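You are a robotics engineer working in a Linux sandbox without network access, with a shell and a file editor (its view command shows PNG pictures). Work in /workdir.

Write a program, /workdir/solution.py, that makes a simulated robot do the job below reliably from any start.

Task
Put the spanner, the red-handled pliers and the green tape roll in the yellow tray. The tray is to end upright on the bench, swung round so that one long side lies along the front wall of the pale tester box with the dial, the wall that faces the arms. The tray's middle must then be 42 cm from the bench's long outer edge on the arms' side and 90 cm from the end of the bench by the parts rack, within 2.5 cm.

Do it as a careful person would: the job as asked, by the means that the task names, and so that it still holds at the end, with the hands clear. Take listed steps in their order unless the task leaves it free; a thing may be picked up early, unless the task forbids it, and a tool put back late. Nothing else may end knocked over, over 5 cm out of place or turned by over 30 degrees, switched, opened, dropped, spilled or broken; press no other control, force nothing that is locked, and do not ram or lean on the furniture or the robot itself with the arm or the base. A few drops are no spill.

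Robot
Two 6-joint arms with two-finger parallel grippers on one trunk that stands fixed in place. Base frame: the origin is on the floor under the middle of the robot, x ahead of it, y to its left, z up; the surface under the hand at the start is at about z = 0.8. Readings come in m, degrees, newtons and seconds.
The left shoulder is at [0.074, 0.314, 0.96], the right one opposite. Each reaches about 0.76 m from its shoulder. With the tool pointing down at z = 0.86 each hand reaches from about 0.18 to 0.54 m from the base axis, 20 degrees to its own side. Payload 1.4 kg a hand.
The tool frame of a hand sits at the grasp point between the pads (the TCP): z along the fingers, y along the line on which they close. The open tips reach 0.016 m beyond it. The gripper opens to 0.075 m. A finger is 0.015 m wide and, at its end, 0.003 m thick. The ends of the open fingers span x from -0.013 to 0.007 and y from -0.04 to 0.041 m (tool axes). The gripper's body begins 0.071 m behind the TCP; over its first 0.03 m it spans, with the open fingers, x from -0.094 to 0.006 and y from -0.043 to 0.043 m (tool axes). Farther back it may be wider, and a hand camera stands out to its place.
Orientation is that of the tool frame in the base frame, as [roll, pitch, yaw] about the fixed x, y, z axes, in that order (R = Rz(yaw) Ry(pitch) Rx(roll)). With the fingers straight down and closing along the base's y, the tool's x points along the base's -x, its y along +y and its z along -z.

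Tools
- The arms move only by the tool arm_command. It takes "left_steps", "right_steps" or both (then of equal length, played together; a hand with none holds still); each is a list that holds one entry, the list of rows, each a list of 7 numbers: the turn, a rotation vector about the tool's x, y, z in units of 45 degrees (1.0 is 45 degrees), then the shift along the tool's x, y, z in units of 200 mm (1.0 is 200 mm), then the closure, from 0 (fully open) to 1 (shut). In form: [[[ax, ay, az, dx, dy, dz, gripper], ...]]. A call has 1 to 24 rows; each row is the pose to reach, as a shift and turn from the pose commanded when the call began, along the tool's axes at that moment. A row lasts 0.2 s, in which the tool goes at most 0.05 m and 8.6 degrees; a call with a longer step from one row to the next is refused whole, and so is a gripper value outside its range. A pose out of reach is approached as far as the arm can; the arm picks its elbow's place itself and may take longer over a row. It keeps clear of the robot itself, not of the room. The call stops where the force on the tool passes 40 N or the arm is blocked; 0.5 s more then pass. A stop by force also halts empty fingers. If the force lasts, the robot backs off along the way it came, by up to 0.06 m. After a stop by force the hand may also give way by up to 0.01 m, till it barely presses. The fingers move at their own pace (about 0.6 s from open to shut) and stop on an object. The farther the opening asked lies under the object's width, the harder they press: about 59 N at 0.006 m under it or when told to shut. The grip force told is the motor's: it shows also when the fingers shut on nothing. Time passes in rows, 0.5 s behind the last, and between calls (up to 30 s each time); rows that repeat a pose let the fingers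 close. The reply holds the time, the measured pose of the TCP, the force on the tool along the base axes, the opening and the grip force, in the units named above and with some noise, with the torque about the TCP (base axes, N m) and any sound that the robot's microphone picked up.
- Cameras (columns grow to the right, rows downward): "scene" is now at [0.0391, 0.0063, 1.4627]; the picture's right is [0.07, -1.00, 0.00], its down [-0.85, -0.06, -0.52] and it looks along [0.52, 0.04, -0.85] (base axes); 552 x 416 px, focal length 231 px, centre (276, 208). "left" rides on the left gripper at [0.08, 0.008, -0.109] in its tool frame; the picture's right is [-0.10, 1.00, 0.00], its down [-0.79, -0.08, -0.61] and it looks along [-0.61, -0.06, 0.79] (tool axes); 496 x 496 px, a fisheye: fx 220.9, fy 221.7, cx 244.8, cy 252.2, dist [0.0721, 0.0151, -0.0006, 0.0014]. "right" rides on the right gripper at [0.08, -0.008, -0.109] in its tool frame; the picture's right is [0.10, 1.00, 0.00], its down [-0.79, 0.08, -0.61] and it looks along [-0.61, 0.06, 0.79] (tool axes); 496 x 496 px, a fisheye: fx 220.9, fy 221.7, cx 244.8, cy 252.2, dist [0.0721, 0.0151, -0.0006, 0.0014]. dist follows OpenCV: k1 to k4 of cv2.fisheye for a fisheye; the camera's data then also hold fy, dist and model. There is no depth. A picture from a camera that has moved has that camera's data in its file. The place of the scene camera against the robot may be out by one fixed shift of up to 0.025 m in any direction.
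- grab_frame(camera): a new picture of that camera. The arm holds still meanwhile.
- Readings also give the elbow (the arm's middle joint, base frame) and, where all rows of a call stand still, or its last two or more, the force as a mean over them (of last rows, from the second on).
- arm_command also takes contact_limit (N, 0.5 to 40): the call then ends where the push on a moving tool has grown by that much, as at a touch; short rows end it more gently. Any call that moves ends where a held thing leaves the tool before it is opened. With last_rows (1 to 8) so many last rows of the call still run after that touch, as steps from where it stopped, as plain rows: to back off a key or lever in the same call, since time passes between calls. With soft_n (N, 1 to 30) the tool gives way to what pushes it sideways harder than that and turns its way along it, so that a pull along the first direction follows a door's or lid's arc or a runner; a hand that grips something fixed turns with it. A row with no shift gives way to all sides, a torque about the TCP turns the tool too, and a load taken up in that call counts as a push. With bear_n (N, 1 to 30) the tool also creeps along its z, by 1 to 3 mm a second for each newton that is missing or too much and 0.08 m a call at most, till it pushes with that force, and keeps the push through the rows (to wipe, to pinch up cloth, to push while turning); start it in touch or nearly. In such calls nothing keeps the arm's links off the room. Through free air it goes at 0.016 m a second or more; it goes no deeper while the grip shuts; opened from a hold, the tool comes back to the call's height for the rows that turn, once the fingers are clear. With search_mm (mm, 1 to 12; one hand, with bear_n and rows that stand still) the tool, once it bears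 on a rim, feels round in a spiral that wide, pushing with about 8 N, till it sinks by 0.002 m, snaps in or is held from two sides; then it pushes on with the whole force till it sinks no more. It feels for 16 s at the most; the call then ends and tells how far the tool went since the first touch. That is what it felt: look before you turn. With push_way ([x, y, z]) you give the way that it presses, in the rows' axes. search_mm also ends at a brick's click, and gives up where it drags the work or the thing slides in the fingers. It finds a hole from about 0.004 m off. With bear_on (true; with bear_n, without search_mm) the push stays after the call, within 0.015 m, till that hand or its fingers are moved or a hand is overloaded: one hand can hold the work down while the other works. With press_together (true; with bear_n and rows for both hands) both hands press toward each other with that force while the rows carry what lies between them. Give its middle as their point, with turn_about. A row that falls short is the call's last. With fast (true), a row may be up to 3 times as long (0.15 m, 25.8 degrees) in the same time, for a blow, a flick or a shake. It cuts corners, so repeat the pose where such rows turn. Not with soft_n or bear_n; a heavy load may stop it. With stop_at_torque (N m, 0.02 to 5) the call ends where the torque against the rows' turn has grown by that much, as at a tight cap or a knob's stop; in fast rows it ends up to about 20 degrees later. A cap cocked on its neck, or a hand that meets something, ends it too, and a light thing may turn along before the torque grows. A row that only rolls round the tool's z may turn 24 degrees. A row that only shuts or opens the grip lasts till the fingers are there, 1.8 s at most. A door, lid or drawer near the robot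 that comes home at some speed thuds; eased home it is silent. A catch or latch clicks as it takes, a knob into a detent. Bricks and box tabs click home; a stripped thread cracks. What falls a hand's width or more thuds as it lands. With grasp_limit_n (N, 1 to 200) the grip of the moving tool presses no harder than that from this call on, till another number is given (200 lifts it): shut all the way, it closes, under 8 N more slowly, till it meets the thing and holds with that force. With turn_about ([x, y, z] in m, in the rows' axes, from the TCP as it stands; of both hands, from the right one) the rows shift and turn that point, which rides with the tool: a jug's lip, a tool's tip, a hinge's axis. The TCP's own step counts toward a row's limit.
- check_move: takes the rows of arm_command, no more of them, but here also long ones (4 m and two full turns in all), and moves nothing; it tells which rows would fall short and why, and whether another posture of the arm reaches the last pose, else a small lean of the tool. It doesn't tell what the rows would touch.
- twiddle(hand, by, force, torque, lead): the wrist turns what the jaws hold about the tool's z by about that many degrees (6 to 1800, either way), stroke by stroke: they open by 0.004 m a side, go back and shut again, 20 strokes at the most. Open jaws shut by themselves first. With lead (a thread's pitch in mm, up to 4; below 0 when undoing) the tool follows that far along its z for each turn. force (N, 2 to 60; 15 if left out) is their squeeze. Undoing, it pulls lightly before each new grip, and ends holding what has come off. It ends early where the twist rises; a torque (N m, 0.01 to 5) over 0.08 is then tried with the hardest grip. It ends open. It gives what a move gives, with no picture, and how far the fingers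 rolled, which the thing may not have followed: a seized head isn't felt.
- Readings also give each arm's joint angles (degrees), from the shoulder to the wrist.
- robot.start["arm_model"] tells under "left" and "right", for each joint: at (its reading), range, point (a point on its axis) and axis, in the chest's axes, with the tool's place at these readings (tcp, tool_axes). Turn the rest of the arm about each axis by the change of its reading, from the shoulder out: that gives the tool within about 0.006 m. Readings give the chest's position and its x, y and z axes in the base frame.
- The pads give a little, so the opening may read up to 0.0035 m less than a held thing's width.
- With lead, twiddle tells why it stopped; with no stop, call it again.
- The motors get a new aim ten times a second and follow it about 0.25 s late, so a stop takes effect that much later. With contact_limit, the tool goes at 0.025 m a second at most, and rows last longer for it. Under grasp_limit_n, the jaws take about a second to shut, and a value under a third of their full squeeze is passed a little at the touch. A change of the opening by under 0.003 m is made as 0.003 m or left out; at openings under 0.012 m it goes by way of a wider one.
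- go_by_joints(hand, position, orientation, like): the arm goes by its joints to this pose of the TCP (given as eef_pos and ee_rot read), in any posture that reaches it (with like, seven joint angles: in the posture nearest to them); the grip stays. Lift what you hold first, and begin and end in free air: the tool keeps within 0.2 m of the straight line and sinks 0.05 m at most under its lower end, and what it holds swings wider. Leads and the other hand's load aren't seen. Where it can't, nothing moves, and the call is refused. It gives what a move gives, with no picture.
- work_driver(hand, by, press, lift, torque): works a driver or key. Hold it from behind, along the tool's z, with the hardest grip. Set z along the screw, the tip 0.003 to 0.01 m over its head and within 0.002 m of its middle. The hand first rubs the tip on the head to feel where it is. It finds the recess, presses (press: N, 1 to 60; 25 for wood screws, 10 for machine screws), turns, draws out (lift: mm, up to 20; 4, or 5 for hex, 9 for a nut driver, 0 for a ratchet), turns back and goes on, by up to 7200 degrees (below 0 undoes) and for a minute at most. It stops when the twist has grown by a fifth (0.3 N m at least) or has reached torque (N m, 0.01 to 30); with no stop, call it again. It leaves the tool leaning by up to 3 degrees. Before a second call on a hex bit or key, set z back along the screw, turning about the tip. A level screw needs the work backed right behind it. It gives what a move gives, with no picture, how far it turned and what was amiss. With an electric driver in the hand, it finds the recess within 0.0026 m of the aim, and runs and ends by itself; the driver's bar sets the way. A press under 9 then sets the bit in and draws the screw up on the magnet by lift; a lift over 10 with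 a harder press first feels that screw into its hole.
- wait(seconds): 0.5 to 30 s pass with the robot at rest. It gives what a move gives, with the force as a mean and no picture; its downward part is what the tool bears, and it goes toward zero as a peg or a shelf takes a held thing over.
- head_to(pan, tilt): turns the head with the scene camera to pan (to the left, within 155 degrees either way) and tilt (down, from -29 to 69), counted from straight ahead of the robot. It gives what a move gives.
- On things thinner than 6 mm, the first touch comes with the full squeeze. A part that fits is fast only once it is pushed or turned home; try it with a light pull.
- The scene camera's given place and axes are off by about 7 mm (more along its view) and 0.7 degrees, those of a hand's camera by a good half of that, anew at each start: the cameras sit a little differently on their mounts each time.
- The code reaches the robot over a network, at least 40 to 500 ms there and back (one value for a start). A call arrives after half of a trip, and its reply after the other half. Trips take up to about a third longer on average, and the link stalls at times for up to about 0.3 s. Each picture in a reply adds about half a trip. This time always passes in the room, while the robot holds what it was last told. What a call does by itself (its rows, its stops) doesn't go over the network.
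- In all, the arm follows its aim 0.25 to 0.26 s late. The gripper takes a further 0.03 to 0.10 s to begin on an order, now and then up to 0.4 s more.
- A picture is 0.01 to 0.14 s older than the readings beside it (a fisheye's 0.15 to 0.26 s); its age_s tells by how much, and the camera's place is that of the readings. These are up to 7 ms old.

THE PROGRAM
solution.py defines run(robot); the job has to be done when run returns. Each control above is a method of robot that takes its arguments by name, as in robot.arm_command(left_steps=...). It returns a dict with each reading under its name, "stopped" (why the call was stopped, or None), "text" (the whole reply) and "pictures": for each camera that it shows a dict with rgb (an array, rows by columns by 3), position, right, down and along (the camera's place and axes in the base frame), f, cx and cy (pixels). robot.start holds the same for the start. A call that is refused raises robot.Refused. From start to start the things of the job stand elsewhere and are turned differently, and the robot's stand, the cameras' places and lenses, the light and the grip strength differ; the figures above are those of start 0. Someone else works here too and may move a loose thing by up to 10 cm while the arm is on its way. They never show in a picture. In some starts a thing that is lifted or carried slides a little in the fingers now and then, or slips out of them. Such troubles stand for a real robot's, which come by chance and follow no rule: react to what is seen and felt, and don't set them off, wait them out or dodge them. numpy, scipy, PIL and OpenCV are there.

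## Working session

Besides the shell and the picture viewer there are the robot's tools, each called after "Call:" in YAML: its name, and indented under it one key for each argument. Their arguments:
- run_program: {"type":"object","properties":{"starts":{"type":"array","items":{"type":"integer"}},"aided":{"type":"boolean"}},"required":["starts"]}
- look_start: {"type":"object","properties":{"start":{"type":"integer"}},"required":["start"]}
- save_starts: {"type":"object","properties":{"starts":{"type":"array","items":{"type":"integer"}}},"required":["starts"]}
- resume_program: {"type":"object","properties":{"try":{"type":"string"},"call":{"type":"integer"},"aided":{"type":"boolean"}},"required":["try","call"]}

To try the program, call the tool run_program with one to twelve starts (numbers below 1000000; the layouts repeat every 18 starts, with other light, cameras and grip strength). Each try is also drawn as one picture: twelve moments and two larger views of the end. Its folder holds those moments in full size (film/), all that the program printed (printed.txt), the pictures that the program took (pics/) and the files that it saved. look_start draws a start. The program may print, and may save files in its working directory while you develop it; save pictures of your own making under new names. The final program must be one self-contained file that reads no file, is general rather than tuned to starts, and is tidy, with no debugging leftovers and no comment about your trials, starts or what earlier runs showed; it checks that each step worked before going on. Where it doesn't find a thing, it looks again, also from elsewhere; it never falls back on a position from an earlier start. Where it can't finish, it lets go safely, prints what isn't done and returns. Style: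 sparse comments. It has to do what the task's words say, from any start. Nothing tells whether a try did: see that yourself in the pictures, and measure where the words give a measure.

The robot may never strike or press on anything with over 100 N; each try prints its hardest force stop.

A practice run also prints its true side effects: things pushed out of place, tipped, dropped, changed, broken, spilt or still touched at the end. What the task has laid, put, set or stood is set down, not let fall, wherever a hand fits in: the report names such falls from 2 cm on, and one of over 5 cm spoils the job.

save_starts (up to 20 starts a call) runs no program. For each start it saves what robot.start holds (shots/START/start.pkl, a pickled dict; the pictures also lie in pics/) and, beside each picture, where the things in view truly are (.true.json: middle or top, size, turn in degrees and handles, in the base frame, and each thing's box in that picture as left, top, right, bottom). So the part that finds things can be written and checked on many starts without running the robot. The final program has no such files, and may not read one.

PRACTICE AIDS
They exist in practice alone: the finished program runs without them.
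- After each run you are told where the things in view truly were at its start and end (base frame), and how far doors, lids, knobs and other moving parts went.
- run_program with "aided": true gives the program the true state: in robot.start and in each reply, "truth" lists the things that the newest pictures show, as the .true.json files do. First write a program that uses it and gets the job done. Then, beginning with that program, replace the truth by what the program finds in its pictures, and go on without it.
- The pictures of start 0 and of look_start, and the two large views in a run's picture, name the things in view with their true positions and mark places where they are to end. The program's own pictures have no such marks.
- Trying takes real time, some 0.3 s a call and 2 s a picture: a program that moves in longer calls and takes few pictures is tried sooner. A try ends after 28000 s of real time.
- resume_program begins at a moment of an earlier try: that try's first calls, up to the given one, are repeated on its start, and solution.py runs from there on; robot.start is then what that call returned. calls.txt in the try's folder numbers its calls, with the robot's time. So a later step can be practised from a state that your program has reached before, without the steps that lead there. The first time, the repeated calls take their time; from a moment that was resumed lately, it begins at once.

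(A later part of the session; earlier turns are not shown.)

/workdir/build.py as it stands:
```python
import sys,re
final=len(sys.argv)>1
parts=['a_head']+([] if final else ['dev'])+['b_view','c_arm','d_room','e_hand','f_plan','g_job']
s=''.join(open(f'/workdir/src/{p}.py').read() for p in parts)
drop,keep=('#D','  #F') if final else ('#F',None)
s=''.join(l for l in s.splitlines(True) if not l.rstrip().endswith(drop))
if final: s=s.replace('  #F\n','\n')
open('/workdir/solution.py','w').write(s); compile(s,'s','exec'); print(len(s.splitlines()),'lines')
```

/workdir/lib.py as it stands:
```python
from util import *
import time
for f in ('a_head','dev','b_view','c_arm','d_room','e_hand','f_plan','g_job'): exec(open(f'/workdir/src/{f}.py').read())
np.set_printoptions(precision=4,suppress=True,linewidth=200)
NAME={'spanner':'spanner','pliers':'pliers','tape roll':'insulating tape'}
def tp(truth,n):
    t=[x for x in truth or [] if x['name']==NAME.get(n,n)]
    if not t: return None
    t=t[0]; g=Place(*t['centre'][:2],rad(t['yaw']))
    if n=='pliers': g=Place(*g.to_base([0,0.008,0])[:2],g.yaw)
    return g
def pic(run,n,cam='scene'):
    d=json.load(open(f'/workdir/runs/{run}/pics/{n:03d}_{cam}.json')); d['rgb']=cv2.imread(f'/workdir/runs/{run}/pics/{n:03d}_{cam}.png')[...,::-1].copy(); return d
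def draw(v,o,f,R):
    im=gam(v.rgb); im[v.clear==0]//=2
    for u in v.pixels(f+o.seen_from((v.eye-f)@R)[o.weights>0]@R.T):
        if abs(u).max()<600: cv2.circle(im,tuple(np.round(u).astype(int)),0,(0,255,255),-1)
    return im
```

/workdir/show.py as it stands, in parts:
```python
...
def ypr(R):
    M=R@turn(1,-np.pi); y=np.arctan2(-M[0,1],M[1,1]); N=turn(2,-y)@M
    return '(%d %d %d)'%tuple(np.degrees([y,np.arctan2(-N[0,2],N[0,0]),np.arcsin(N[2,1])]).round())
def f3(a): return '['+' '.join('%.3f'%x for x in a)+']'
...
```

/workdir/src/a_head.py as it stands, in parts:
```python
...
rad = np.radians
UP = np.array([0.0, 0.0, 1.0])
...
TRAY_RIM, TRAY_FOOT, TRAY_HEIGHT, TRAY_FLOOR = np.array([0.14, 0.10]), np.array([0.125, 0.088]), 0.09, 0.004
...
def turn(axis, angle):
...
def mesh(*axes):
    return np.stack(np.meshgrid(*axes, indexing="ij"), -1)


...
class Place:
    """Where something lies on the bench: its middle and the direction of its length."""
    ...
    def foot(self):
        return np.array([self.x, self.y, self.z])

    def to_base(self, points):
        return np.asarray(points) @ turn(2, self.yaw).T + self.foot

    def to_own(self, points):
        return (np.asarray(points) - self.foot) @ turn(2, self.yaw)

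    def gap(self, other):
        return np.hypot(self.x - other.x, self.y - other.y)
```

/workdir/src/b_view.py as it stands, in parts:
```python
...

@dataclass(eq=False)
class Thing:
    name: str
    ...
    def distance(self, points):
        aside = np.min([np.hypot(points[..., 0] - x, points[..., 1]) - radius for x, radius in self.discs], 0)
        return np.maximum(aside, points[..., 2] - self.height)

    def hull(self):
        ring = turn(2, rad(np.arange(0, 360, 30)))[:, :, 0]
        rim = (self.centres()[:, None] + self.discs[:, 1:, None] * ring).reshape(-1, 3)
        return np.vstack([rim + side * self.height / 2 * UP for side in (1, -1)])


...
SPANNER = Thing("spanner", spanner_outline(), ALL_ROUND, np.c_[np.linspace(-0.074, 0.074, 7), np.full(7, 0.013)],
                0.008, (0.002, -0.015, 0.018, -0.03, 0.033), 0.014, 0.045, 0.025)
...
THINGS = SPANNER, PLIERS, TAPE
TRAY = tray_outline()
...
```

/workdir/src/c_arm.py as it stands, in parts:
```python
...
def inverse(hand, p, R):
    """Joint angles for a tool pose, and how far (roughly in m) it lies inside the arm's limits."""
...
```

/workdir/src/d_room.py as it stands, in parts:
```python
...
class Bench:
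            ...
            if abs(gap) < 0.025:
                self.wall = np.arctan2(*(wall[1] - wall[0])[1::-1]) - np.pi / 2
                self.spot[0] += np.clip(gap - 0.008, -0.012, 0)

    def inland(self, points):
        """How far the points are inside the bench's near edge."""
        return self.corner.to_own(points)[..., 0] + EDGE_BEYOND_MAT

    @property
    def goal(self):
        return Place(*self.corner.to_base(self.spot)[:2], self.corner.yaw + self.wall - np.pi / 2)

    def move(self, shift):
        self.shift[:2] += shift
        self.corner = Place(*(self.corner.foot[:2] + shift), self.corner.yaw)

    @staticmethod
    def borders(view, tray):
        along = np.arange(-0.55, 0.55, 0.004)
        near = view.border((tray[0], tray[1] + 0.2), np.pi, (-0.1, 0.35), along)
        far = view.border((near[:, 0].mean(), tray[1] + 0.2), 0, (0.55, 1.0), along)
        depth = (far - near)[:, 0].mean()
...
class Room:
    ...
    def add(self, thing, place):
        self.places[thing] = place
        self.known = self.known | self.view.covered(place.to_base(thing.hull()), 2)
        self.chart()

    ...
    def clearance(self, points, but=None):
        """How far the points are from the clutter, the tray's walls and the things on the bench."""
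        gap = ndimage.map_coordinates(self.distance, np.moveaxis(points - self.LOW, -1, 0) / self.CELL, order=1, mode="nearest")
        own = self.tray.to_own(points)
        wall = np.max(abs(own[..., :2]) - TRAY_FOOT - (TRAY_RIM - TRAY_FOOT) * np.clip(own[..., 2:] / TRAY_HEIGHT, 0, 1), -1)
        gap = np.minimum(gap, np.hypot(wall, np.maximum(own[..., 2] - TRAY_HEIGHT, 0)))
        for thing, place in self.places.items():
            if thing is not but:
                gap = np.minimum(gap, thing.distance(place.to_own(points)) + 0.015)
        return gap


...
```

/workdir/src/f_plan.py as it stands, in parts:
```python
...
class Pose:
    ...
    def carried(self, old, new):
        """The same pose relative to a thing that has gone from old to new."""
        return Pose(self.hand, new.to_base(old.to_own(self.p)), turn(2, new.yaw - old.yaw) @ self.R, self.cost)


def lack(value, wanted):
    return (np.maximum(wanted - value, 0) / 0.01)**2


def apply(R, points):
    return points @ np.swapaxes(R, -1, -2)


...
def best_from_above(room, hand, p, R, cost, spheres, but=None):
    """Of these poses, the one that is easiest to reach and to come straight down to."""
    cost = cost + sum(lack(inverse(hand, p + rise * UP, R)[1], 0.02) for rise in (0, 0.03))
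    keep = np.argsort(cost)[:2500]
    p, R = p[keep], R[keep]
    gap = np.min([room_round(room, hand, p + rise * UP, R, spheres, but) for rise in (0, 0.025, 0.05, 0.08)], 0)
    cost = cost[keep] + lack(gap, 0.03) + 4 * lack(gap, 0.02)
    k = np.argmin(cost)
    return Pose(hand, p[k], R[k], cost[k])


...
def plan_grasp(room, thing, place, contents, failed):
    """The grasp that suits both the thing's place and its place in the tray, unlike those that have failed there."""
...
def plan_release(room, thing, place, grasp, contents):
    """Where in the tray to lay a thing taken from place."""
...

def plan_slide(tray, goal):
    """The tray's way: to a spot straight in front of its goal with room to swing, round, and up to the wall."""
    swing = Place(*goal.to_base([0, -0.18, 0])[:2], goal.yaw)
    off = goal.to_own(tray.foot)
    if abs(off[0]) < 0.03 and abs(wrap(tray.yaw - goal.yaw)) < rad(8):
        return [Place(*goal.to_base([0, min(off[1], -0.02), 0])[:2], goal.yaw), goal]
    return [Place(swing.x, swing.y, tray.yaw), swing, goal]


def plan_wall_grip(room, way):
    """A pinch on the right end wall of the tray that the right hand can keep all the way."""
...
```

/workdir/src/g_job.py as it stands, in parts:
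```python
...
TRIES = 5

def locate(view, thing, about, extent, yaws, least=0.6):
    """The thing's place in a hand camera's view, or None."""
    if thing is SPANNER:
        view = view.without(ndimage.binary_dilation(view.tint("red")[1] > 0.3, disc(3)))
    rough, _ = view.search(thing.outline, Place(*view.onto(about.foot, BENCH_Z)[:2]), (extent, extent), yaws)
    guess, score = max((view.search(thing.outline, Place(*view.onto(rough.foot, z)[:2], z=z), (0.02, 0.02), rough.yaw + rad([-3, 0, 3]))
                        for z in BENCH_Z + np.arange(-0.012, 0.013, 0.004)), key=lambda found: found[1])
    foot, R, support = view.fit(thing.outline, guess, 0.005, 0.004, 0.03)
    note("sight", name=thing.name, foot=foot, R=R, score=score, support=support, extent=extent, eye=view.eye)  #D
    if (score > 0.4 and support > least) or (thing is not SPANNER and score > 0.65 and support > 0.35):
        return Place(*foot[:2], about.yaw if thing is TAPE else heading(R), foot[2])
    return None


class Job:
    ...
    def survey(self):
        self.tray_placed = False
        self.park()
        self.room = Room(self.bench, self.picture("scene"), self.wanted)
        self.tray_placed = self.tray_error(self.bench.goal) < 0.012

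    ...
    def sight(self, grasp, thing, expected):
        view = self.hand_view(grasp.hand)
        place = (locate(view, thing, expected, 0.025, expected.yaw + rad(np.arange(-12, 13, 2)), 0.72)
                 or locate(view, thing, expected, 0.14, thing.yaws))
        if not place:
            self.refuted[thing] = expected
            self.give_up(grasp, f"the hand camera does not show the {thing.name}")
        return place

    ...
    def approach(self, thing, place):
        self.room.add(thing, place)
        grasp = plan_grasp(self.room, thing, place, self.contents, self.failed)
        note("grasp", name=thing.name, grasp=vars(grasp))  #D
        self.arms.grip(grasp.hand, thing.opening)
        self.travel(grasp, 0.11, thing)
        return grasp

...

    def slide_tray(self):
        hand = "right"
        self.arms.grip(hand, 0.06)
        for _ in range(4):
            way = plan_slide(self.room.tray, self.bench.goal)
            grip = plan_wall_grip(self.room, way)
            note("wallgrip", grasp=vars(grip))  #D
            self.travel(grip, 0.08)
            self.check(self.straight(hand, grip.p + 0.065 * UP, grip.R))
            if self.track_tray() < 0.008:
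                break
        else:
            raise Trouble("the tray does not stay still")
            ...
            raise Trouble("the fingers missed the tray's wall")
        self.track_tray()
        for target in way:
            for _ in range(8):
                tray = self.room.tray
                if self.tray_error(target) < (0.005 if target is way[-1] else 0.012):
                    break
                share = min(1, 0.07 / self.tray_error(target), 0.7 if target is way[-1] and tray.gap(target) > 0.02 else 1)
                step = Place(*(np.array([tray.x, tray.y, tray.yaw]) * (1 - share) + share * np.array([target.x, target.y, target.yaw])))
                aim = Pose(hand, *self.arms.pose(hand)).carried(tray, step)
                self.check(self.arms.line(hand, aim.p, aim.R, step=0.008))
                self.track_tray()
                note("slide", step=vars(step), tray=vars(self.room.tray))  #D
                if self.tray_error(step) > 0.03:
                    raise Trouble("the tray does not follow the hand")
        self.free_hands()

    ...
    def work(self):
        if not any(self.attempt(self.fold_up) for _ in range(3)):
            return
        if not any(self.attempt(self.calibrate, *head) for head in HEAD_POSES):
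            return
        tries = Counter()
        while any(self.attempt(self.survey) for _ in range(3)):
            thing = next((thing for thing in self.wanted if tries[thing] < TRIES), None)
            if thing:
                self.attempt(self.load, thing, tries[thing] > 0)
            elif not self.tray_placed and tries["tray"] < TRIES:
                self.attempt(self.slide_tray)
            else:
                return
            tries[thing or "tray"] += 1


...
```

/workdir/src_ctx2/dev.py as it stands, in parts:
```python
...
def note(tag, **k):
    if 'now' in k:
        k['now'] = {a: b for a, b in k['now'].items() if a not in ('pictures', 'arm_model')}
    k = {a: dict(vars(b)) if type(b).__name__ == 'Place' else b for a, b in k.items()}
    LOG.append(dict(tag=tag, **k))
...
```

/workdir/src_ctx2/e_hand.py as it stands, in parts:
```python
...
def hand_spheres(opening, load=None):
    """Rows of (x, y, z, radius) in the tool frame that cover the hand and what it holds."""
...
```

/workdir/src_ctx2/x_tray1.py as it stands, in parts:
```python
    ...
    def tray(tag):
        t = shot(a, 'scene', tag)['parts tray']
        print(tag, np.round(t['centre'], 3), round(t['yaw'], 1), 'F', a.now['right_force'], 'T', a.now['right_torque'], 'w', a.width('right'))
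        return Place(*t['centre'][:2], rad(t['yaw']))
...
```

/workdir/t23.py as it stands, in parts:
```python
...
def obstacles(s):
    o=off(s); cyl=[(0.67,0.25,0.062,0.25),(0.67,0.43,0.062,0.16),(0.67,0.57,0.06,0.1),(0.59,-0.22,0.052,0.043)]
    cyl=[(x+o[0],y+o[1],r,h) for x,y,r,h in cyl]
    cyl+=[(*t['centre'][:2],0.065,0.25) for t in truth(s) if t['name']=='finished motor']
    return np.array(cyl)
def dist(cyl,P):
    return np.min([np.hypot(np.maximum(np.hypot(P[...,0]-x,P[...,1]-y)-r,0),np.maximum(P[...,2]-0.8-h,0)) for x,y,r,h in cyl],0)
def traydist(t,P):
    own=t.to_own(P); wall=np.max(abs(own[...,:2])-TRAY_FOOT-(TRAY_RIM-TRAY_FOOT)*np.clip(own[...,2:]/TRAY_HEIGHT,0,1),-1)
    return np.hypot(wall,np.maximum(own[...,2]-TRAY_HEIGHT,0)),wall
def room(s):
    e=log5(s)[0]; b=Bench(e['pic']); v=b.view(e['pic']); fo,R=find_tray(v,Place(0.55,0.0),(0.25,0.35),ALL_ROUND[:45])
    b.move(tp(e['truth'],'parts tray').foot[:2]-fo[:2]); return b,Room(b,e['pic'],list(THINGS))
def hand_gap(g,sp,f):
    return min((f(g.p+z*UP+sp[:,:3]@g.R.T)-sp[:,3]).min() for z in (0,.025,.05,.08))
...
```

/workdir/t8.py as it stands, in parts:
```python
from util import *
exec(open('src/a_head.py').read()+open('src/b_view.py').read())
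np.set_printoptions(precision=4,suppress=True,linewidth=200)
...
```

View /workdir/start0/pics/000_scene.png

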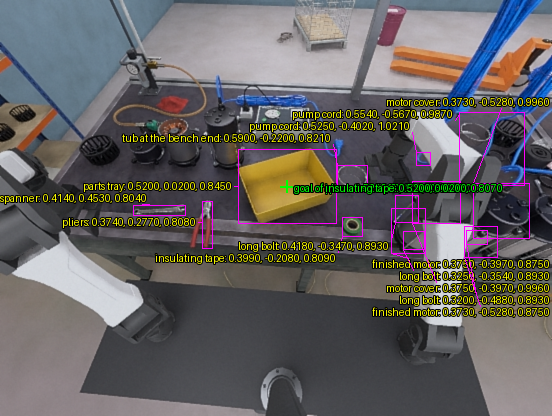

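```bash
cd /workdir; rm -rf src_ctx3; cp -r src src_ctx3; python3 - <<'EOF'
import re
def sub(f,a,b,n=1):
    s=open(f).read(); assert s.count(a)==n,(f,a,s.count(a)); open(f,'w').write(s.replace(a,b))
sub('src/a_head.py','''        return np.hypot(self.x - other.x, self.y - other.y)
''','''        return np.hypot(self.x - other.x, self.y - other.y)

    def toward(self, other, share):
        return Place(*(a + share * (b - a) for a, b in ((self.x, other.x), (self.y, other.y), (self.yaw, other.yaw))))
''')
sub('src/b_view.py','''@dataclass(eq=False)
class Thing:''','''def tray_distance(points):
    """How far points in the tray's frame are from its walls."""
    half = TRAY_FOOT + (TRAY_RIM - TRAY_FOOT) * np.clip(points[..., 2:] / TRAY_HEIGHT, 0, 1)
    return np.hypot(np.max(abs(points[..., :2]) - half, -1), np.maximum(points[..., 2] - TRAY_HEIGHT, 0))


@dataclass(eq=False)
class Thing:''')
sub('src/d_room.py','''        own = self.tray.to_own(points)
        wall = np.max(abs(own[..., :2]) - TRAY_FOOT - (TRAY_RIM - TRAY_FOOT) * np.clip(own[..., 2:] / TRAY_HEIGHT, 0, 1), -1)
        gap = np.minimum(gap, np.hypot(wall, np.maximum(own[..., 2] - TRAY_HEIGHT, 0)))
''','''        if but is not TRAY:
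            gap = np.minimum(gap, tray_distance(self.tray.to_own(points)))
''')
sub('src/d_room.py','''    def move(self, shift):''','''    @property
    def swing(self):
        """The spot straight in front of the goal where the tray has room to turn."""
        return Place(*self.goal.to_base([0, -0.18, 0])[:2], self.goal.yaw)

    def move(self, shift):''')
sub('src/f_plan.py','''def apply(R, points):''','''def crowding(gap):
    return lack(gap, 0.03) + 4 * lack(gap, 0.02)


def apply(R, points):''')
sub('src/f_plan.py','cost = cost[keep] + lack(gap, 0.03) + 4 * lack(gap, 0.02)','cost = cost[keep] + crowding(gap)')
sub('src/f_plan.py','''def plan_slide(tray, goal):
    """The tray's way: to a spot straight in front of its goal with room to swing, round, and up to the wall."""
    swing = Place(*goal.to_base([0, -0.18, 0])[:2], goal.yaw)
''','''def plan_shift(room, thing, grasp):
    """A place for the tray that is in easy reach and leaves this grasp room; None if the tray may stay."""
    spheres, swing = hand_spheres(thing.opening), room.bench.swing
    hand = grasp.p + spheres[:, :3] @ grasp.R.T + np.array([0, 0.025, 0.05])[:, None, None] * UP
    walls = np.vstack([TRAY.points, TRAY.points + 0.95 * TRAY.drop])

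    def hindrance(tray):
        return crowding(np.min(tray_distance(tray.to_own(hand)) - spheres[:, 3]) - 0.005) + (tray.gap(swing) / 0.05)**2

    def cost(tray):
        passing = room.clearance(np.array([room.tray.toward(tray, share).to_base(walls) for share in (0.4, 0.7, 1)]), TRAY)
        return hindrance(tray) + np.mean(crowding(passing.min(1))) + ((tray.yaw - room.tray.yaw) / rad(30))**2

    offsets = mesh(np.arange(-0.06, 0.081, 0.02), np.arange(-0.06, 0.061, 0.015), rad([-30, -15, 0, 15, 30])).reshape(-1, 3)
    best = min((Place(swing.x + x, swing.y + y, swing.yaw + yaw) for x, y, yaw in offsets), key=cost)
    note("shift", now_cost=round(hindrance(room.tray), 1), best_cost=round(cost(best), 1), then=round(hindrance(best), 1), best=best)  #D
    return best if cost(best) < hindrance(room.tray) - 5 else None


def plan_slide(tray, bench):
    """The tray's way: to the swing spot, round, and up to the wall."""
    goal, swing = bench.goal, bench.swing
''')
sub('src/g_job.py','''def locate(view, thing, about, extent, yaws, least=0.6):''','''def locate(view, thing, about, extent, yaws, strict=False):''')
sub('src/g_job.py','''    if (score > 0.4 and support > least) or (thing is not SPANNER and score > 0.65 and support > 0.35):
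''','''    least = 0.72 if strict else 0.35 if thing is not SPANNER and score > 0.65 else 0.6
    if score > 0.4 and support > least:
''')
sub('src/g_job.py','rad(np.arange(-12, 13, 2)), 0.72)','rad(np.arange(-12, 13, 2)), strict=True)')
sub('src/g_job.py','''        self.room.add(thing, place)
        grasp = plan_grasp(self.room, thing, place, self.contents, self.failed)
        note("grasp", name=thing.name, grasp=vars(grasp))  #D
''','''        for may_shift in (True, True, False):
            self.room.add(thing, place)
            grasp = plan_grasp(self.room, thing, place, self.contents, self.failed)
            note("grasp", name=thing.name, grasp=vars(grasp))  #D
            aside = may_shift and plan_shift(self.room, thing, grasp)
            if not aside:
                break
            self.slide_tray(aside)
            self.survey()
''')
sub('src/g_job.py','''    def slide_tray(self):
        hand = "right"
''','''    def slide_tray(self, aside=None):
        """Pinch the tray's wall and slide the tray to its goal, or aside."""
        hand = "right"
''')
sub('src/g_job.py','way = plan_slide(self.room.tray, self.bench.goal)','way = [aside] if aside else plan_slide(self.room.tray, self.bench)')
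sub('src/g_job.py','''                step = Place(*(np.array([tray.x, tray.y, tray.yaw]) * (1 - share) + share * np.array([target.x, target.y, target.yaw])))
''','''                step = tray.toward(target, share)
''')
sub('src/g_job.py','''            thing = next((thing for thing in self.wanted if tries[thing] < TRIES), None)
''','''            thing = min((thing for thing in self.wanted if tries[thing] < TRIES), key=lambda thing: tries[thing] // 2, default=None)
''')
EOF
cat t23.py; nproc; free -g | head -2
```

```text
from show import *
from multiprocessing import Pool
class C: taken=KDTree([[1,1.]])
def obstacles(s):
    o=off(s); cyl=[(0.67,0.25,0.062,0.25),(0.67,0.43,0.062,0.16),(0.67,0.57,0.06,0.1),(0.59,-0.22,0.052,0.043)]
    cyl=[(x+o[0],y+o[1],r,h) for x,y,r,h in cyl]
    cyl+=[(*t['centre'][:2],0.065,0.25) for t in truth(s) if t['name']=='finished motor']
    return np.array(cyl)
def dist(cyl,P):
    return np.min([np.hypot(np.maximum(np.hypot(P[...,0]-x,P[...,1]-y)-r,0),np.maximum(P[...,2]-0.8-h,0)) for x,y,r,h in cyl],0)
def traydist(t,P):
    own=t.to_own(P); wall=np.max(abs(own[...,:2])-TRAY_FOOT-(TRAY_RIM-TRAY_FOOT)*np.clip(own[...,2:]/TRAY_HEIGHT,0,1),-1)
    return np.hypot(wall,np.maximum(own[...,2]-TRAY_HEIGHT,0)),wall
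def room(s):
    e=log5(s)[0]; b=Bench(e['pic']); v=b.view(e['pic']); fo,R=find_tray(v,Place(0.55,0.0),(0.25,0.35),ALL_ROUND[:45])
    b.move(tp(e['truth'],'parts tray').foot[:2]-fo[:2]); return b,Room(b,e['pic'],list(THINGS))
def hand_gap(g,sp,f):
    return min((f(g.p+z*UP+sp[:,:3]@g.R.T)-sp[:,3]).min() for z in (0,.025,.05,.08))
def A(s):
    b,r0=room(s); cyl=obstacles(s); rng=np.random.default_rng(s); out=[]
    for k,t in enumerate(THINGS):
        n=0
        while n<4:
            r=copy.copy(r0); r.places={u:p for u,p in r0.places.items() if u in THINGS[k:]}
            p=r.places[t]; a=rng.uniform(0,6.28); d=rng.uniform(0.05,0.1)
            q=Place(p.x+d*np.cos(a),p.y+d*np.sin(a),p.yaw+rng.uniform(-.15,.15)); H=q.to_base(t.hull())
            if dist(cyl,H).min()<0.01 or traydist(r.tray,H)[1].min()<0.01 or b.inland(H).min()<0.0 or any(u.distance(pl.to_own(H)).min()<0.01 for u,pl in r.places.items() if u is not t): continue
            n+=1; r.add(t,q); g=plan_grasp(r,t,q,C,[]); sp=hand_spheres(t.opening)
            g1=hand_gap(g,sp,lambda P:dist(cyl,P)); g2=hand_gap(g,sp,lambda P:traydist(r.tray,P)[0]); sl=inverse(g.hand,g.p,g.R)[1]
            if g1<0.012 or g2<0.008 or sl<0.005: out.append('%d %s %s %s%s c%.0f clutter %.0f tray %.0f slack %.0f (own gaps %.0f %.0f)'%(s,t.name[:4],f3(q.foot[:2]),g.hand[0],ypr(g.R),g.cost,g1*1e3,g2*1e3,sl*1e3,dist(cyl,H).min()*1e3,traydist(r.tray,H)[1].min()*1e3))
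    print('\n'.join(out) or '%d ok'%s,flush=True)
def B(s):
    b,r0=room(s); cyl=obstacles(s); rng=np.random.default_rng(s); out=[]; n=0
    while n<6:
        r=copy.copy(r0); r.places=dict(r0.places); p=r.tray; a=rng.uniform(0,6.28); d=rng.uniform(0.05,0.1)
        q=Place(p.x+d*np.cos(a),p.y+d*np.sin(a),p.yaw+rng.uniform(-.2,.2))
        H=np.array([[*(h*c),z] for h,z in ((TRAY_RIM,0.09),((TRAY_RIM+TRAY_FOOT)/2,0.043)) for c in mesh(np.linspace(-1,1,21),np.linspace(-1,1,21)).reshape(-1,2)])
        if dist(cyl,q.to_base(H)).min()<0.003: continue
        n+=1; r.tray=q; o=''
        for t in THINGS:
            pl=r.places[t]; g=plan_grasp(r,t,pl,C,[]); rel=plan_release(r,t,pl,g,C); del r.places[t]
            sp=hand_spheres(t.width+.015,load_of(t,pl,g)); sl=inverse(g.hand,rel.p,rel.R)[1]
            g1=hand_gap(rel,sp,lambda P:dist(cyl,P)); g2=hand_gap(rel,sp,lambda P:traydist(q,P)[0])
            if g1<0.012 or g2<0.012 or sl<0.005: o+=' %s %s>%s clutter %.0f tray %.0f slack %.0f;'%(t.name[:4],ypr(g.R),ypr(rel.R),g1*1e3,g2*1e3,sl*1e3)
        way=plan_slide(q,b.goal); w=plan_wall_grip(r,way); V=between([[u.x,u.y,u.yaw] for u in [q]+way],40)
        gt=min(dist(cyl,Place(*v).to_base(H)).min() for v in V); sp=hand_spheres(0.06)
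        gh=min((dist(cyl,(lambda c:c.p+sp[:,:3]@c.R.T)(w.carried(q,Place(*v))))-sp[:,3]).min() for v in V)
        sl=min(inverse('right',*(lambda c:(c.p,c.R))(w.carried(q,Place(*v))))[1] for v in V)
        if gt<0.003 or gh<0.01 or sl<0.005: o+=' slide tray %.0f hand %.0f slack %.0f %s'%(gt*1e3,gh*1e3,sl*1e3,ypr(w.R))
        if o: out.append('%d d%s %.0f'%(s,f3((q.foot-p.foot)[:2]),np.degrees(q.yaw))+o)
    print('\n'.join(out) or '%d ok'%s,flush=True)
if __name__=='__main__':
    cv2.setNumThreads(1)
    Pool(2).map(globals()[sys.argv[1]],LAY)
2
               total        used        free      shared  buff/cache   available
Mem:               3           0           3           0           0           3
```

```bash
cd /workdir; cat > t25.py <<'EOF'
from t23 import *
HH=np.array([[*(h*c),z] for h,z in ((TRAY_RIM,0.09),((TRAY_RIM+TRAY_FOOT)/2,0.043),(TRAY_FOOT,0.005)) for c in mesh(np.linspace(-1,1,21),np.linspace(-1,1,21)).reshape(-1,2)])
def itemgap(r,tray): return min([u.distance(pl.to_own(tray.to_base(HH))).min() for u,pl in r.places.items()]+[1])
def case(r,t,cyl,label,verbose=False):
    o=''; pl=r.places[t]
    for may in (1,1,0):
        g=plan_grasp(r,t,pl,C,[]); sp=hand_spheres(t.opening)
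        g1=hand_gap(g,sp,lambda P:dist(cyl,P)); g2=hand_gap(g,sp,lambda P:traydist(r.tray,P)[0]); sl=inverse(g.hand,g.p,g.R)[1]
        o+=' %s%s c%.0f cl%.0f tr%.0f'%(g.hand[0],ypr(g.R),g.cost,g1*1e3,g2*1e3)+(' SLACK%.0f'%(sl*1e3) if sl<0.005 else '')
        a=may and plan_shift(r,t,g)
        if not a: break
        V=[r.tray.toward(a,x) for x in np.linspace(0.1,1,10)]; w=plan_wall_grip(r,[a]); sw=hand_spheres(0.06)
        gh=min((dist(cyl,(lambda c:c.p+sw[:,:3]@c.R.T)(w.carried(r.tray,v)))-sw[:,3]).min() for v in V)
        ws=min(inverse('right',*(lambda c:(c.p,c.R))(w.carried(r.tray,v)))[1] for v in V)
        o+=' =>[%.0f %.0f %.0f | obst%.0f item%.0f hand%.0f sl%.0f]'%(*(1e3*(a.foot-r.bench.swing.foot)[:2]),np.degrees(a.yaw),1e3*min(dist(cyl,v.to_base(HH)).min() for v in V),1e3*min(itemgap(r,v) for v in V),gh*1e3,ws*1e3)
        r.tray=a
    rel=plan_release(r,t,pl,g,C)
    if verbose or '=>' in o or g.cost>10 or rel.cost>10 or min(g1,g2)<0.012: return label+' '+t.name[:4]+o+' rel%.0f'%rel.cost
def N(s):
    b,r=room(s); cyl=obstacles(s); out=[]
    for t in THINGS: out.append(case(r,t,cyl,'',True)); del r.places[t]
    print(s,*out,flush=True)
def A(s):
    b,r0=room(s); cyl=obstacles(s); rng=np.random.default_rng(s+100); out=[]
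    for k,t in enumerate(THINGS):
        n=0
        while n<4:
            r=copy.copy(r0); r.places={u:p for u,p in r0.places.items() if u in THINGS[k:]}
            p=r.places[t]; a=rng.uniform(0,6.28); d=rng.uniform(0.05,0.1)
            q=Place(p.x+d*np.cos(a),p.y+d*np.sin(a),p.yaw+rng.uniform(-.15,.15)); H=q.to_base(t.hull())
            if dist(cyl,H).min()<0.01 or traydist(r.tray,H)[1].min()<0.01 or b.inland(H).min()<0.0 or any(u.distance(pl.to_own(H)).min()<0.01 for u,pl in r.places.items() if u is not t): continue
            n+=1; r.add(t,q); out.append(case(r,t,cyl,'%d %s'%(s,f3(q.foot[:2]))))
    print('\n'.join(filter(None,out)) or '%d ok'%s,flush=True)
def B(s):
    b,r0=room(s); cyl=obstacles(s); rng=np.random.default_rng(s+100); out=[]; n=0
    while n<4:
        r=copy.copy(r0); r.places=dict(r0.places); p=r.tray; a=rng.uniform(0,6.28); d=rng.uniform(0.05,0.1)
        q=Place(p.x+d*np.cos(a),p.y+d*np.sin(a),p.yaw+rng.uniform(-.2,.2))
        if dist(cyl,q.to_base(HH)).min()<0.003 or itemgap(r,q)<0.005: continue
        n+=1; r.tray=q
        for t in THINGS:
            out.append(case(r,t,cyl,'%d d%s %.0f'%(s,f3((q.foot-p.foot)[:2]),np.degrees(q.yaw)))); del r.places[t]
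    print('\n'.join(filter(None,out)) or '%d ok'%s,flush=True)
if __name__=='__main__':
    cv2.setNumThreads(1)
    Pool(2).map(globals()[sys.argv[1]],LAY)
EOF
export OMP_NUM_THREADS=1; time python3 t25.py N; time python3 t25.py A
```

```text
0  span l(100 0 0) c1 cl151 tr201 rel0  plie l(4 16 0) c1 cl168 tr85 rel1  tape r(15 16 0) c1 cl63 tr33 rel1
2  span l(-36 8 0) c1 cl49 tr140 rel0  plie l(0 16 0) c1 cl119 tr36 rel0  tape r(-75 0 0) c1 cl23 tr37 rel0
1  span l(-4 0 0) c0 cl108 tr182 rel0  plie l(16 16 0) c1 cl162 tr76 rel1  tape r(30 40 0) c4 cl21 tr27 rel0
6  span l(48 8 0) c1 cl48 tr229 rel0  plie l(0 16 0) c1 cl141 tr40 rel0  tape r(0 0 0) c0 cl36 tr31 rel0
8  span l(112 0 0) c1 cl173 tr204 rel0  plie l(-32 16 0) c1 cl99 tr35 rel1  tape r(30 0 0) c0 cl14 tr89 rel1
10  span l(-52 0 0) c1 cl110 tr147 rel0  plie l(-8 16 0) c1 cl125 tr53 rel0  tape r(30 16 0) c1 cl23 tr77 rel1
9  span l(16 8 0) c0 cl127 tr216 rel0  plie l(4 16 0) c1 cl108 tr30 rel0  tape r(0 0 0) c0 cl31 tr70 rel0
12  span l(4 8 0) c0 cl147 tr179 rel0  plie l(-4 16 0) c1 cl79 tr59 rel0  tape r(-75 0 0) c1 cl23 tr36 rel0
13  span l(8 8 0) c0 cl73 tr186 rel0  plie l(-92 16 0) c2 cl32 tr21 rel0  tape r(15 -10 0) c0 cl27 tr35 rel0
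15  span l(-8 0 0) c0 cl121 tr169 rel0  plie l(0 16 0) c1 cl40 tr55 rel1  tape r(30 -10 0) c1 cl12 tr35 rel1
16  span l(12 0 0) c0 cl119 tr130 rel0  plie l(-4 32 -14) c19 cl58 tr8 =>[-20 -15 -75 | obst42 item27 hand27 sl82] l(-4 32 0) c3 cl54 tr19 rel3  tape r(135 0 0) c1 cl51 tr28 rel0
14  span l(88 8 0) c1 cl148 tr192 rel0  plie l(-4 16 0) c1 cl101 tr28 rel0  tape r(0 16 0) c1 cl35 tr24 rel0
17  span l(40 8 0) c0 cl113 tr226 rel0  plie l(0 32 -7) c6 cl88 tr17 =>[0 -15 -60 | obst36 item27 hand3 sl93] l(0 24 -7) c3 cl75 tr23 rel0  tape r(-75 0 0) c1 cl7 tr25 rel0
0 [0.399 -0.283] tape r(29 -10 0) c2 cl6 tr34 rel1
2 [0.400 0.150] plie r(174 -10 0) c11 cl101 tr14 =>[0 -15 -60 | obst37 item19 hand4 sl92] r(174 -10 -7) c4 cl108 tr31 rel0
1 [0.419 0.187] plie l(19 24 -14) c13 cl155 tr13 =>[0 -30 -60 | obst33 item29 hand3 sl42] l(19 24 -7) c3 cl143 tr28 rel1
1 [0.428 -0.296] tape r(11 -10 0) c3 cl6 tr59 rel1
6 [0.358 0.144] plie l(6 32 -7) c7 cl167 tr15 =>[0 -15 -60 | obst41 item27 hand7 sl94] l(6 24 -7) c3 cl154 tr25 rel0
6 [0.446 -0.248] tape r(-115 -10 7) c10 cl2 tr32 rel0
8 ok
10 ok
9 [0.426 0.169] plie l(0 24 -14) c11 cl84 tr14 =>[-20 -15 -75 | obst43 item23 hand26 sl107] l(0 16 -7) c3 cl69 tr24 rel0
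9 [0.345 -0.319] tape r(11 0 0) c1 cl11 tr40 rel0
12 [0.390 -0.332] tape r(1 -10 0) c0 cl11 tr53 rel0
13 [0.426 -0.270] tape r(-85 0 0) c2 cl10 tr20 rel0
15 [0.490 -0.288] tape r(8 16 0) c2 cl10 tr65 rel1
14 [0.460 0.184] plie l(-4 40 -7) c7 cl74 tr17 =>[0 -30 -61 | obst34 item27 hand3 sl97] l(-4 24 -7) c4 cl48 tr18 rel0
16 [0.359 -0.228] tape r(14 -10 0) c1 cl7 tr41 rel1
17 [0.386 -0.339] tape r(13 -10 0) c1 cl12 tr53 rel0
17 [0.441 -0.232] tape r(-98 0 7) c10 cl8 tr21 rel0
17 [0.455 -0.339] tape r(6 24 0) c2 cl12 tr68 rel0
real	2m41.507s
user	4m55.676s
sys	0m1.692s

real	4m27.789s
user	8m22.014s
sys	0m4.193s
```

```bash
cd /workdir; sed -i 's/return best if cost(best) < hindrance(room.tray) - 5 else None/return best if cost(best) < hindrance(room.tray) - 7 else None/' src/f_plan.py; export OMP_NUM_THREADS=1; time python3 t25.py B
```

```text
2 d[-0.025 0.081] -66 plie l(0 0 7) c38 cl90 tr-4 =>[0 -15 -60 | obst37 item16 hand4 sl92] l(0 24 0) c1 cl133 tr60 rel0
0 d[-0.054 -0.057] -63 tape r(30 40 0) c5 cl51 tr17 =>[0 -15 -60 | obst34 item24 hand3 sl40] r(30 16 0) c1 cl67 tr35 rel1
6 d[-0.096 0.022] -73 plie l(0 32 -7) c6 cl167 tr17 =>[20 -30 -75 | obst25 item37 hand8 sl124] l(0 0 0) c0 cl112 tr76 rel1
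6 d[-0.027 0.053] -69 plie l(0 24 -14) c10 cl152 tr16 =>[0 0 -60 | obst54 item27 hand19 sl92] l(0 16 0) c1 cl141 tr43 rel0
1 ok
10 ok
8 d[-0.057 -0.052] -63 tape r(30 8 0) c1 cl10 tr38 rel0
12 d[-0.059 -0.003] -58 tape r(-60 0 0) c1 cl12 tr24 rel0
9 d[0.044 0.061] -63 plie l(4 24 -7) c7 cl119 tr14 =>[-60 -45 -60 | obst24 item32 hand22 sl56] l(4 16 0) c1 cl108 tr45 rel0
9 d[-0.078 0.027] -63 plie l(4 32 -14) c20 cl131 tr8 =>[0 0 -60 | obst47 item27 hand12 sl90] l(4 16 0) c1 cl108 tr36 rel1
13 d[-0.056 -0.047] -53 tape r(-15 -10 0) c5 cl15 tr15 =>[0 0 -60 | obst44 item65 hand10 sl90] r(15 0 0) c1 cl24 tr22 rel0
13 d[-0.019 -0.072] -62 tape r(0 40 -7) c9 cl7 tr17 rel0
13 d[-0.046 -0.059] -54 tape r(0 40 -7) c9 cl7 tr18 rel0
15 d[-0.024 -0.077] -64 tape r(-75 32 0) c4 cl5 tr22 rel0
15 d[0.022 -0.045] -74 tape r(30 0 0) c2 cl11 tr25 rel1
15 d[-0.050 -0.050] -72 tape r(15 0 0) c5 cl4 tr13 =>[-20 0 -76 | obst36 item71 hand47 sl101] r(30 -10 0) c1 cl12 tr31 rel0
15 d[-0.052 0.024] -73 tape r(30 -10 0) c1 cl12 tr68 rel0
14 d[-0.069 0.030] -57 plie l(-4 40 -14) c31 cl140 tr2 =>[0 0 -61 | obst60 item27 hand25 sl93] l(-4 16 0) c1 cl101 tr22 rel0
16 d[-0.066 -0.001] -73 plie l(-4 32 -14) c31 cl58 tr1 =>[0 -15 -75 | obst36 item30 hand26 sl116] l(-4 32 0) c2 cl54 tr23 rel3
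16 d[-0.044 -0.036] -59 plie l(-4 24 -7) c7 cl43 tr16 =>[0 -30 -75 | obst22 item56 hand20 sl110] l(-4 32 0) c2 cl54 tr37 rel3
17 d[0.041 -0.041] -63 tape r(-90 0 0) c1 cl8 tr27 rel0
17 d[-0.023 -0.066] -72 tape r(-75 0 0) c1 cl7 tr26 rel0
17 d[-0.087 -0.033] -69 plie l(0 16 0) c3 cl59 tr16 =>[0 -30 -75 | obst25 item33 hand21 sl142] l(0 24 0) c1 cl72 tr45 rel1
17 d[-0.087 -0.033] -69 tape r(-90 0 0) c1 cl8 tr24 rel0
real	3m43.421s
user	6m57.857s
sys	0m1.499s
```

```bash
cd /workdir; python3 build.py
```

```text
1227 lines
```

Call:
resume_program:
  try: "015_start41"
  call: 4

```text
start 41: the program ran to its end; ended at 412 s after 172 calls; force stops 0; side effects: none; picture: runs/016_start41/film.png
truly, at the start (base frame, m): spanner middle [0.472, 0.439, 0.804], turned -129.0 degrees; parts tray middle [0.52, 0.02, 0.845], turned -65.0 degrees; pliers middle [0.466, 0.249, 0.808], turned -2.0 degrees; insulating tape middle [0.407, -0.224, 0.809], turned -56.0 degrees; bench end top [0.87, 0.27, 0.8], turned -90.0 degrees; long bolt middle [0.418, -0.347, 0.893], turned -86.0 degrees; tub at the bench end middle [0.59, -0.22, 0.821], turned -90.0 degrees; finished motor middle [0.375, -0.397, 0.875], turned -86.0 degrees; pump cord middle [0.525, -0.402, 1.021]; long bolt middle [0.325, -0.354, 0.893], turned -86.0 degrees; motor cover middle [0.375, -0.397, 0.996], turned -86.0 degrees; pump cord middle [0.554, -0.567, 0.987]; screw tub middle [0.611, -0.558, 0.817], turned -90.0 degrees; waiting motor's plug middle [0.782, -0.19, 0.812], turned -91.0 degrees; motor cover middle [0.67, 0.58, 0.854], turned -90.0 degrees; cord hank middle [0.626, -0.417, 1.262], turned -90.0 degrees
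truly, at the end (base frame, m): spanner middle [0.676, 0.023, 0.808], turned 112.0 degrees; parts tray middle [0.695, 0.009, 0.845], turned -90.0 degrees; pliers middle [0.692, 0.0, 0.817], turned -118.0 degrees; insulating tape middle [0.699, 0.005, 0.833], turned 116.0 degrees; bench end top [0.87, 0.27, 0.8], turned -90.0 degrees; motor cover middle [0.375, -0.397, 0.996], turned -86.0 degrees; long bolt middle [0.32, -0.488, 0.893], turned -82.0 degrees; long bolt middle [0.332, -0.447, 0.893], turned -86.0 degrees; long bolt middle [0.325, -0.354, 0.893], turned -86.0 degrees; motor cover middle [0.373, -0.528, 0.996], turned -82.0 degrees; long bolt middle [0.333, -0.581, 0.893], turned -82.0 degrees; long bolt middle [0.321, -0.604, 0.893], turned -93.0 degrees; finished motor middle [0.375, -0.397, 0.875], turned -86.0 degrees; long bolt middle [0.413, -0.475, 0.893], turned -82.0 degrees; finished motor middle [0.373, -0.528, 0.875], turned -82.0 degrees; long bolt middle [0.418, -0.347, 0.893], turned -86.0 degrees
truly, parts that move: tester switch turns from 0 (shut) to 44 (open) degrees: -0 at the start, -0 to -0 on the way, -0 at the end; test button slides from 0 (shut) to 4 (open) mm: -0 at the start, -0 to -0 on the way, -0 at the end
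```

```bash
cd /workdir; cat runs/016_start41/printed.txt; python3 show.py 016_start41 0 400 q | cut -c1-170 | grep -v sight
```

```text
7 scene tape roll [0.414 -0.214] 0 s0.94
8 scene pliers [0.468 0.270] 0 s0.83
9 scene spanner [0.480 0.452] -128 s0.88
18 contents seen=1.0 area=[0.000 0.000 0.000]
19 align shift=[-0.006 -0.017 0.001] raw=[-0.001 -0.025 0.004]
22 scene tape roll [0.408 -0.230] 0 s0.93
23 scene pliers [0.462 0.252] 0 s0.82
24 scene spanner [0.474 0.436] -128 s0.88
25 GRASP left [0.472 0.433 0.816] (52 0 0) c0.3
26 shift now_cost=2.7 best_cost=0.4 then=0.3 best=[0.498 -0.013 -1.047 0.800]
46 RELEASE left [0.450 0.068 0.820] (-45 1 -1) c0.0
64 contents seen=0.95 area=[29.160 0.000 0.000]
69 scene tape roll [0.408 -0.230] 0 s0.93
70 scene pliers [0.462 0.252] 0 s0.82
71 GRASP left [0.448 0.252 0.816] (0 0 0) c41.3
72 shift now_cost=58.7 best_cost=0.6 then=0.5 best=[0.498 -0.028 -1.047 0.800]
74 WALLGRIP right [0.479 -0.077 0.866] (25 20 9) c0.0
89 slide step=[0.488 0.006 -1.081 0.800] tray=[0.487 0.008 -1.076 0.800]
93 slide step=[0.495 -0.017 -1.056 0.800] tray=[0.494 -0.017 -1.051 0.800]
97 slide step=[0.498 -0.028 -1.047 0.800] tray=[0.498 -0.028 -1.043 0.800]
104 scene tape roll [0.408 -0.230] 0 s0.93
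105 scene pliers [0.462 0.252] 0 s0.87
106 GRASP left [0.456 0.252 0.817] (0 24 0) c1.1
107 shift now_cost=0.5 best_cost=1.0 then=1.0 best=[0.478 -0.028 -1.047 0.800]
127 RELEASE left [0.507 -0.041 0.820] (-90 28 5) c2.6
144 contents seen=1.0 area=[38.840 29.680 0.000]
149 scene tape roll [0.408 -0.230] 0 s0.93
150 GRASP right [0.408 -0.228 0.816] (-90 0 0) c0.9
151 shift now_cost=1.0 best_cost=1.4 then=0.7 best=[0.478 0.002 -1.047 0.800]
169 RELEASE right [0.502 -0.030 0.820] (110 1 -8) c3.2
187 contents seen=0.88 area=[33.080 10.120 23.760]
193 WALLGRIP right [0.541 -0.160 0.866] (30 50 9) c0.0
208 slide step=[0.518 0.002 -1.042 0.800] tray=[0.519 -0.003 -1.049 0.800]
212 slide step=[0.519 0.002 -1.484 0.800] tray=[0.523 0.008 -1.450 0.800]
216 slide step=[0.518 0.002 -1.571 0.800] tray=[0.518 0.004 -1.570 0.800]
220 slide step=[0.588 0.004 -1.570 0.800] tray=[0.583 0.002 -1.579 0.800]
224 slide step=[0.652 0.002 -1.574 0.800] tray=[0.653 0.002 -1.577 0.800]
228 slide step=[0.685 0.002 -1.573 0.800] tray=[0.685 0.003 -1.572 0.800]
232 slide step=[0.698 0.002 -1.571 0.800] tray=[0.698 0.003 -1.571 0.800]
```

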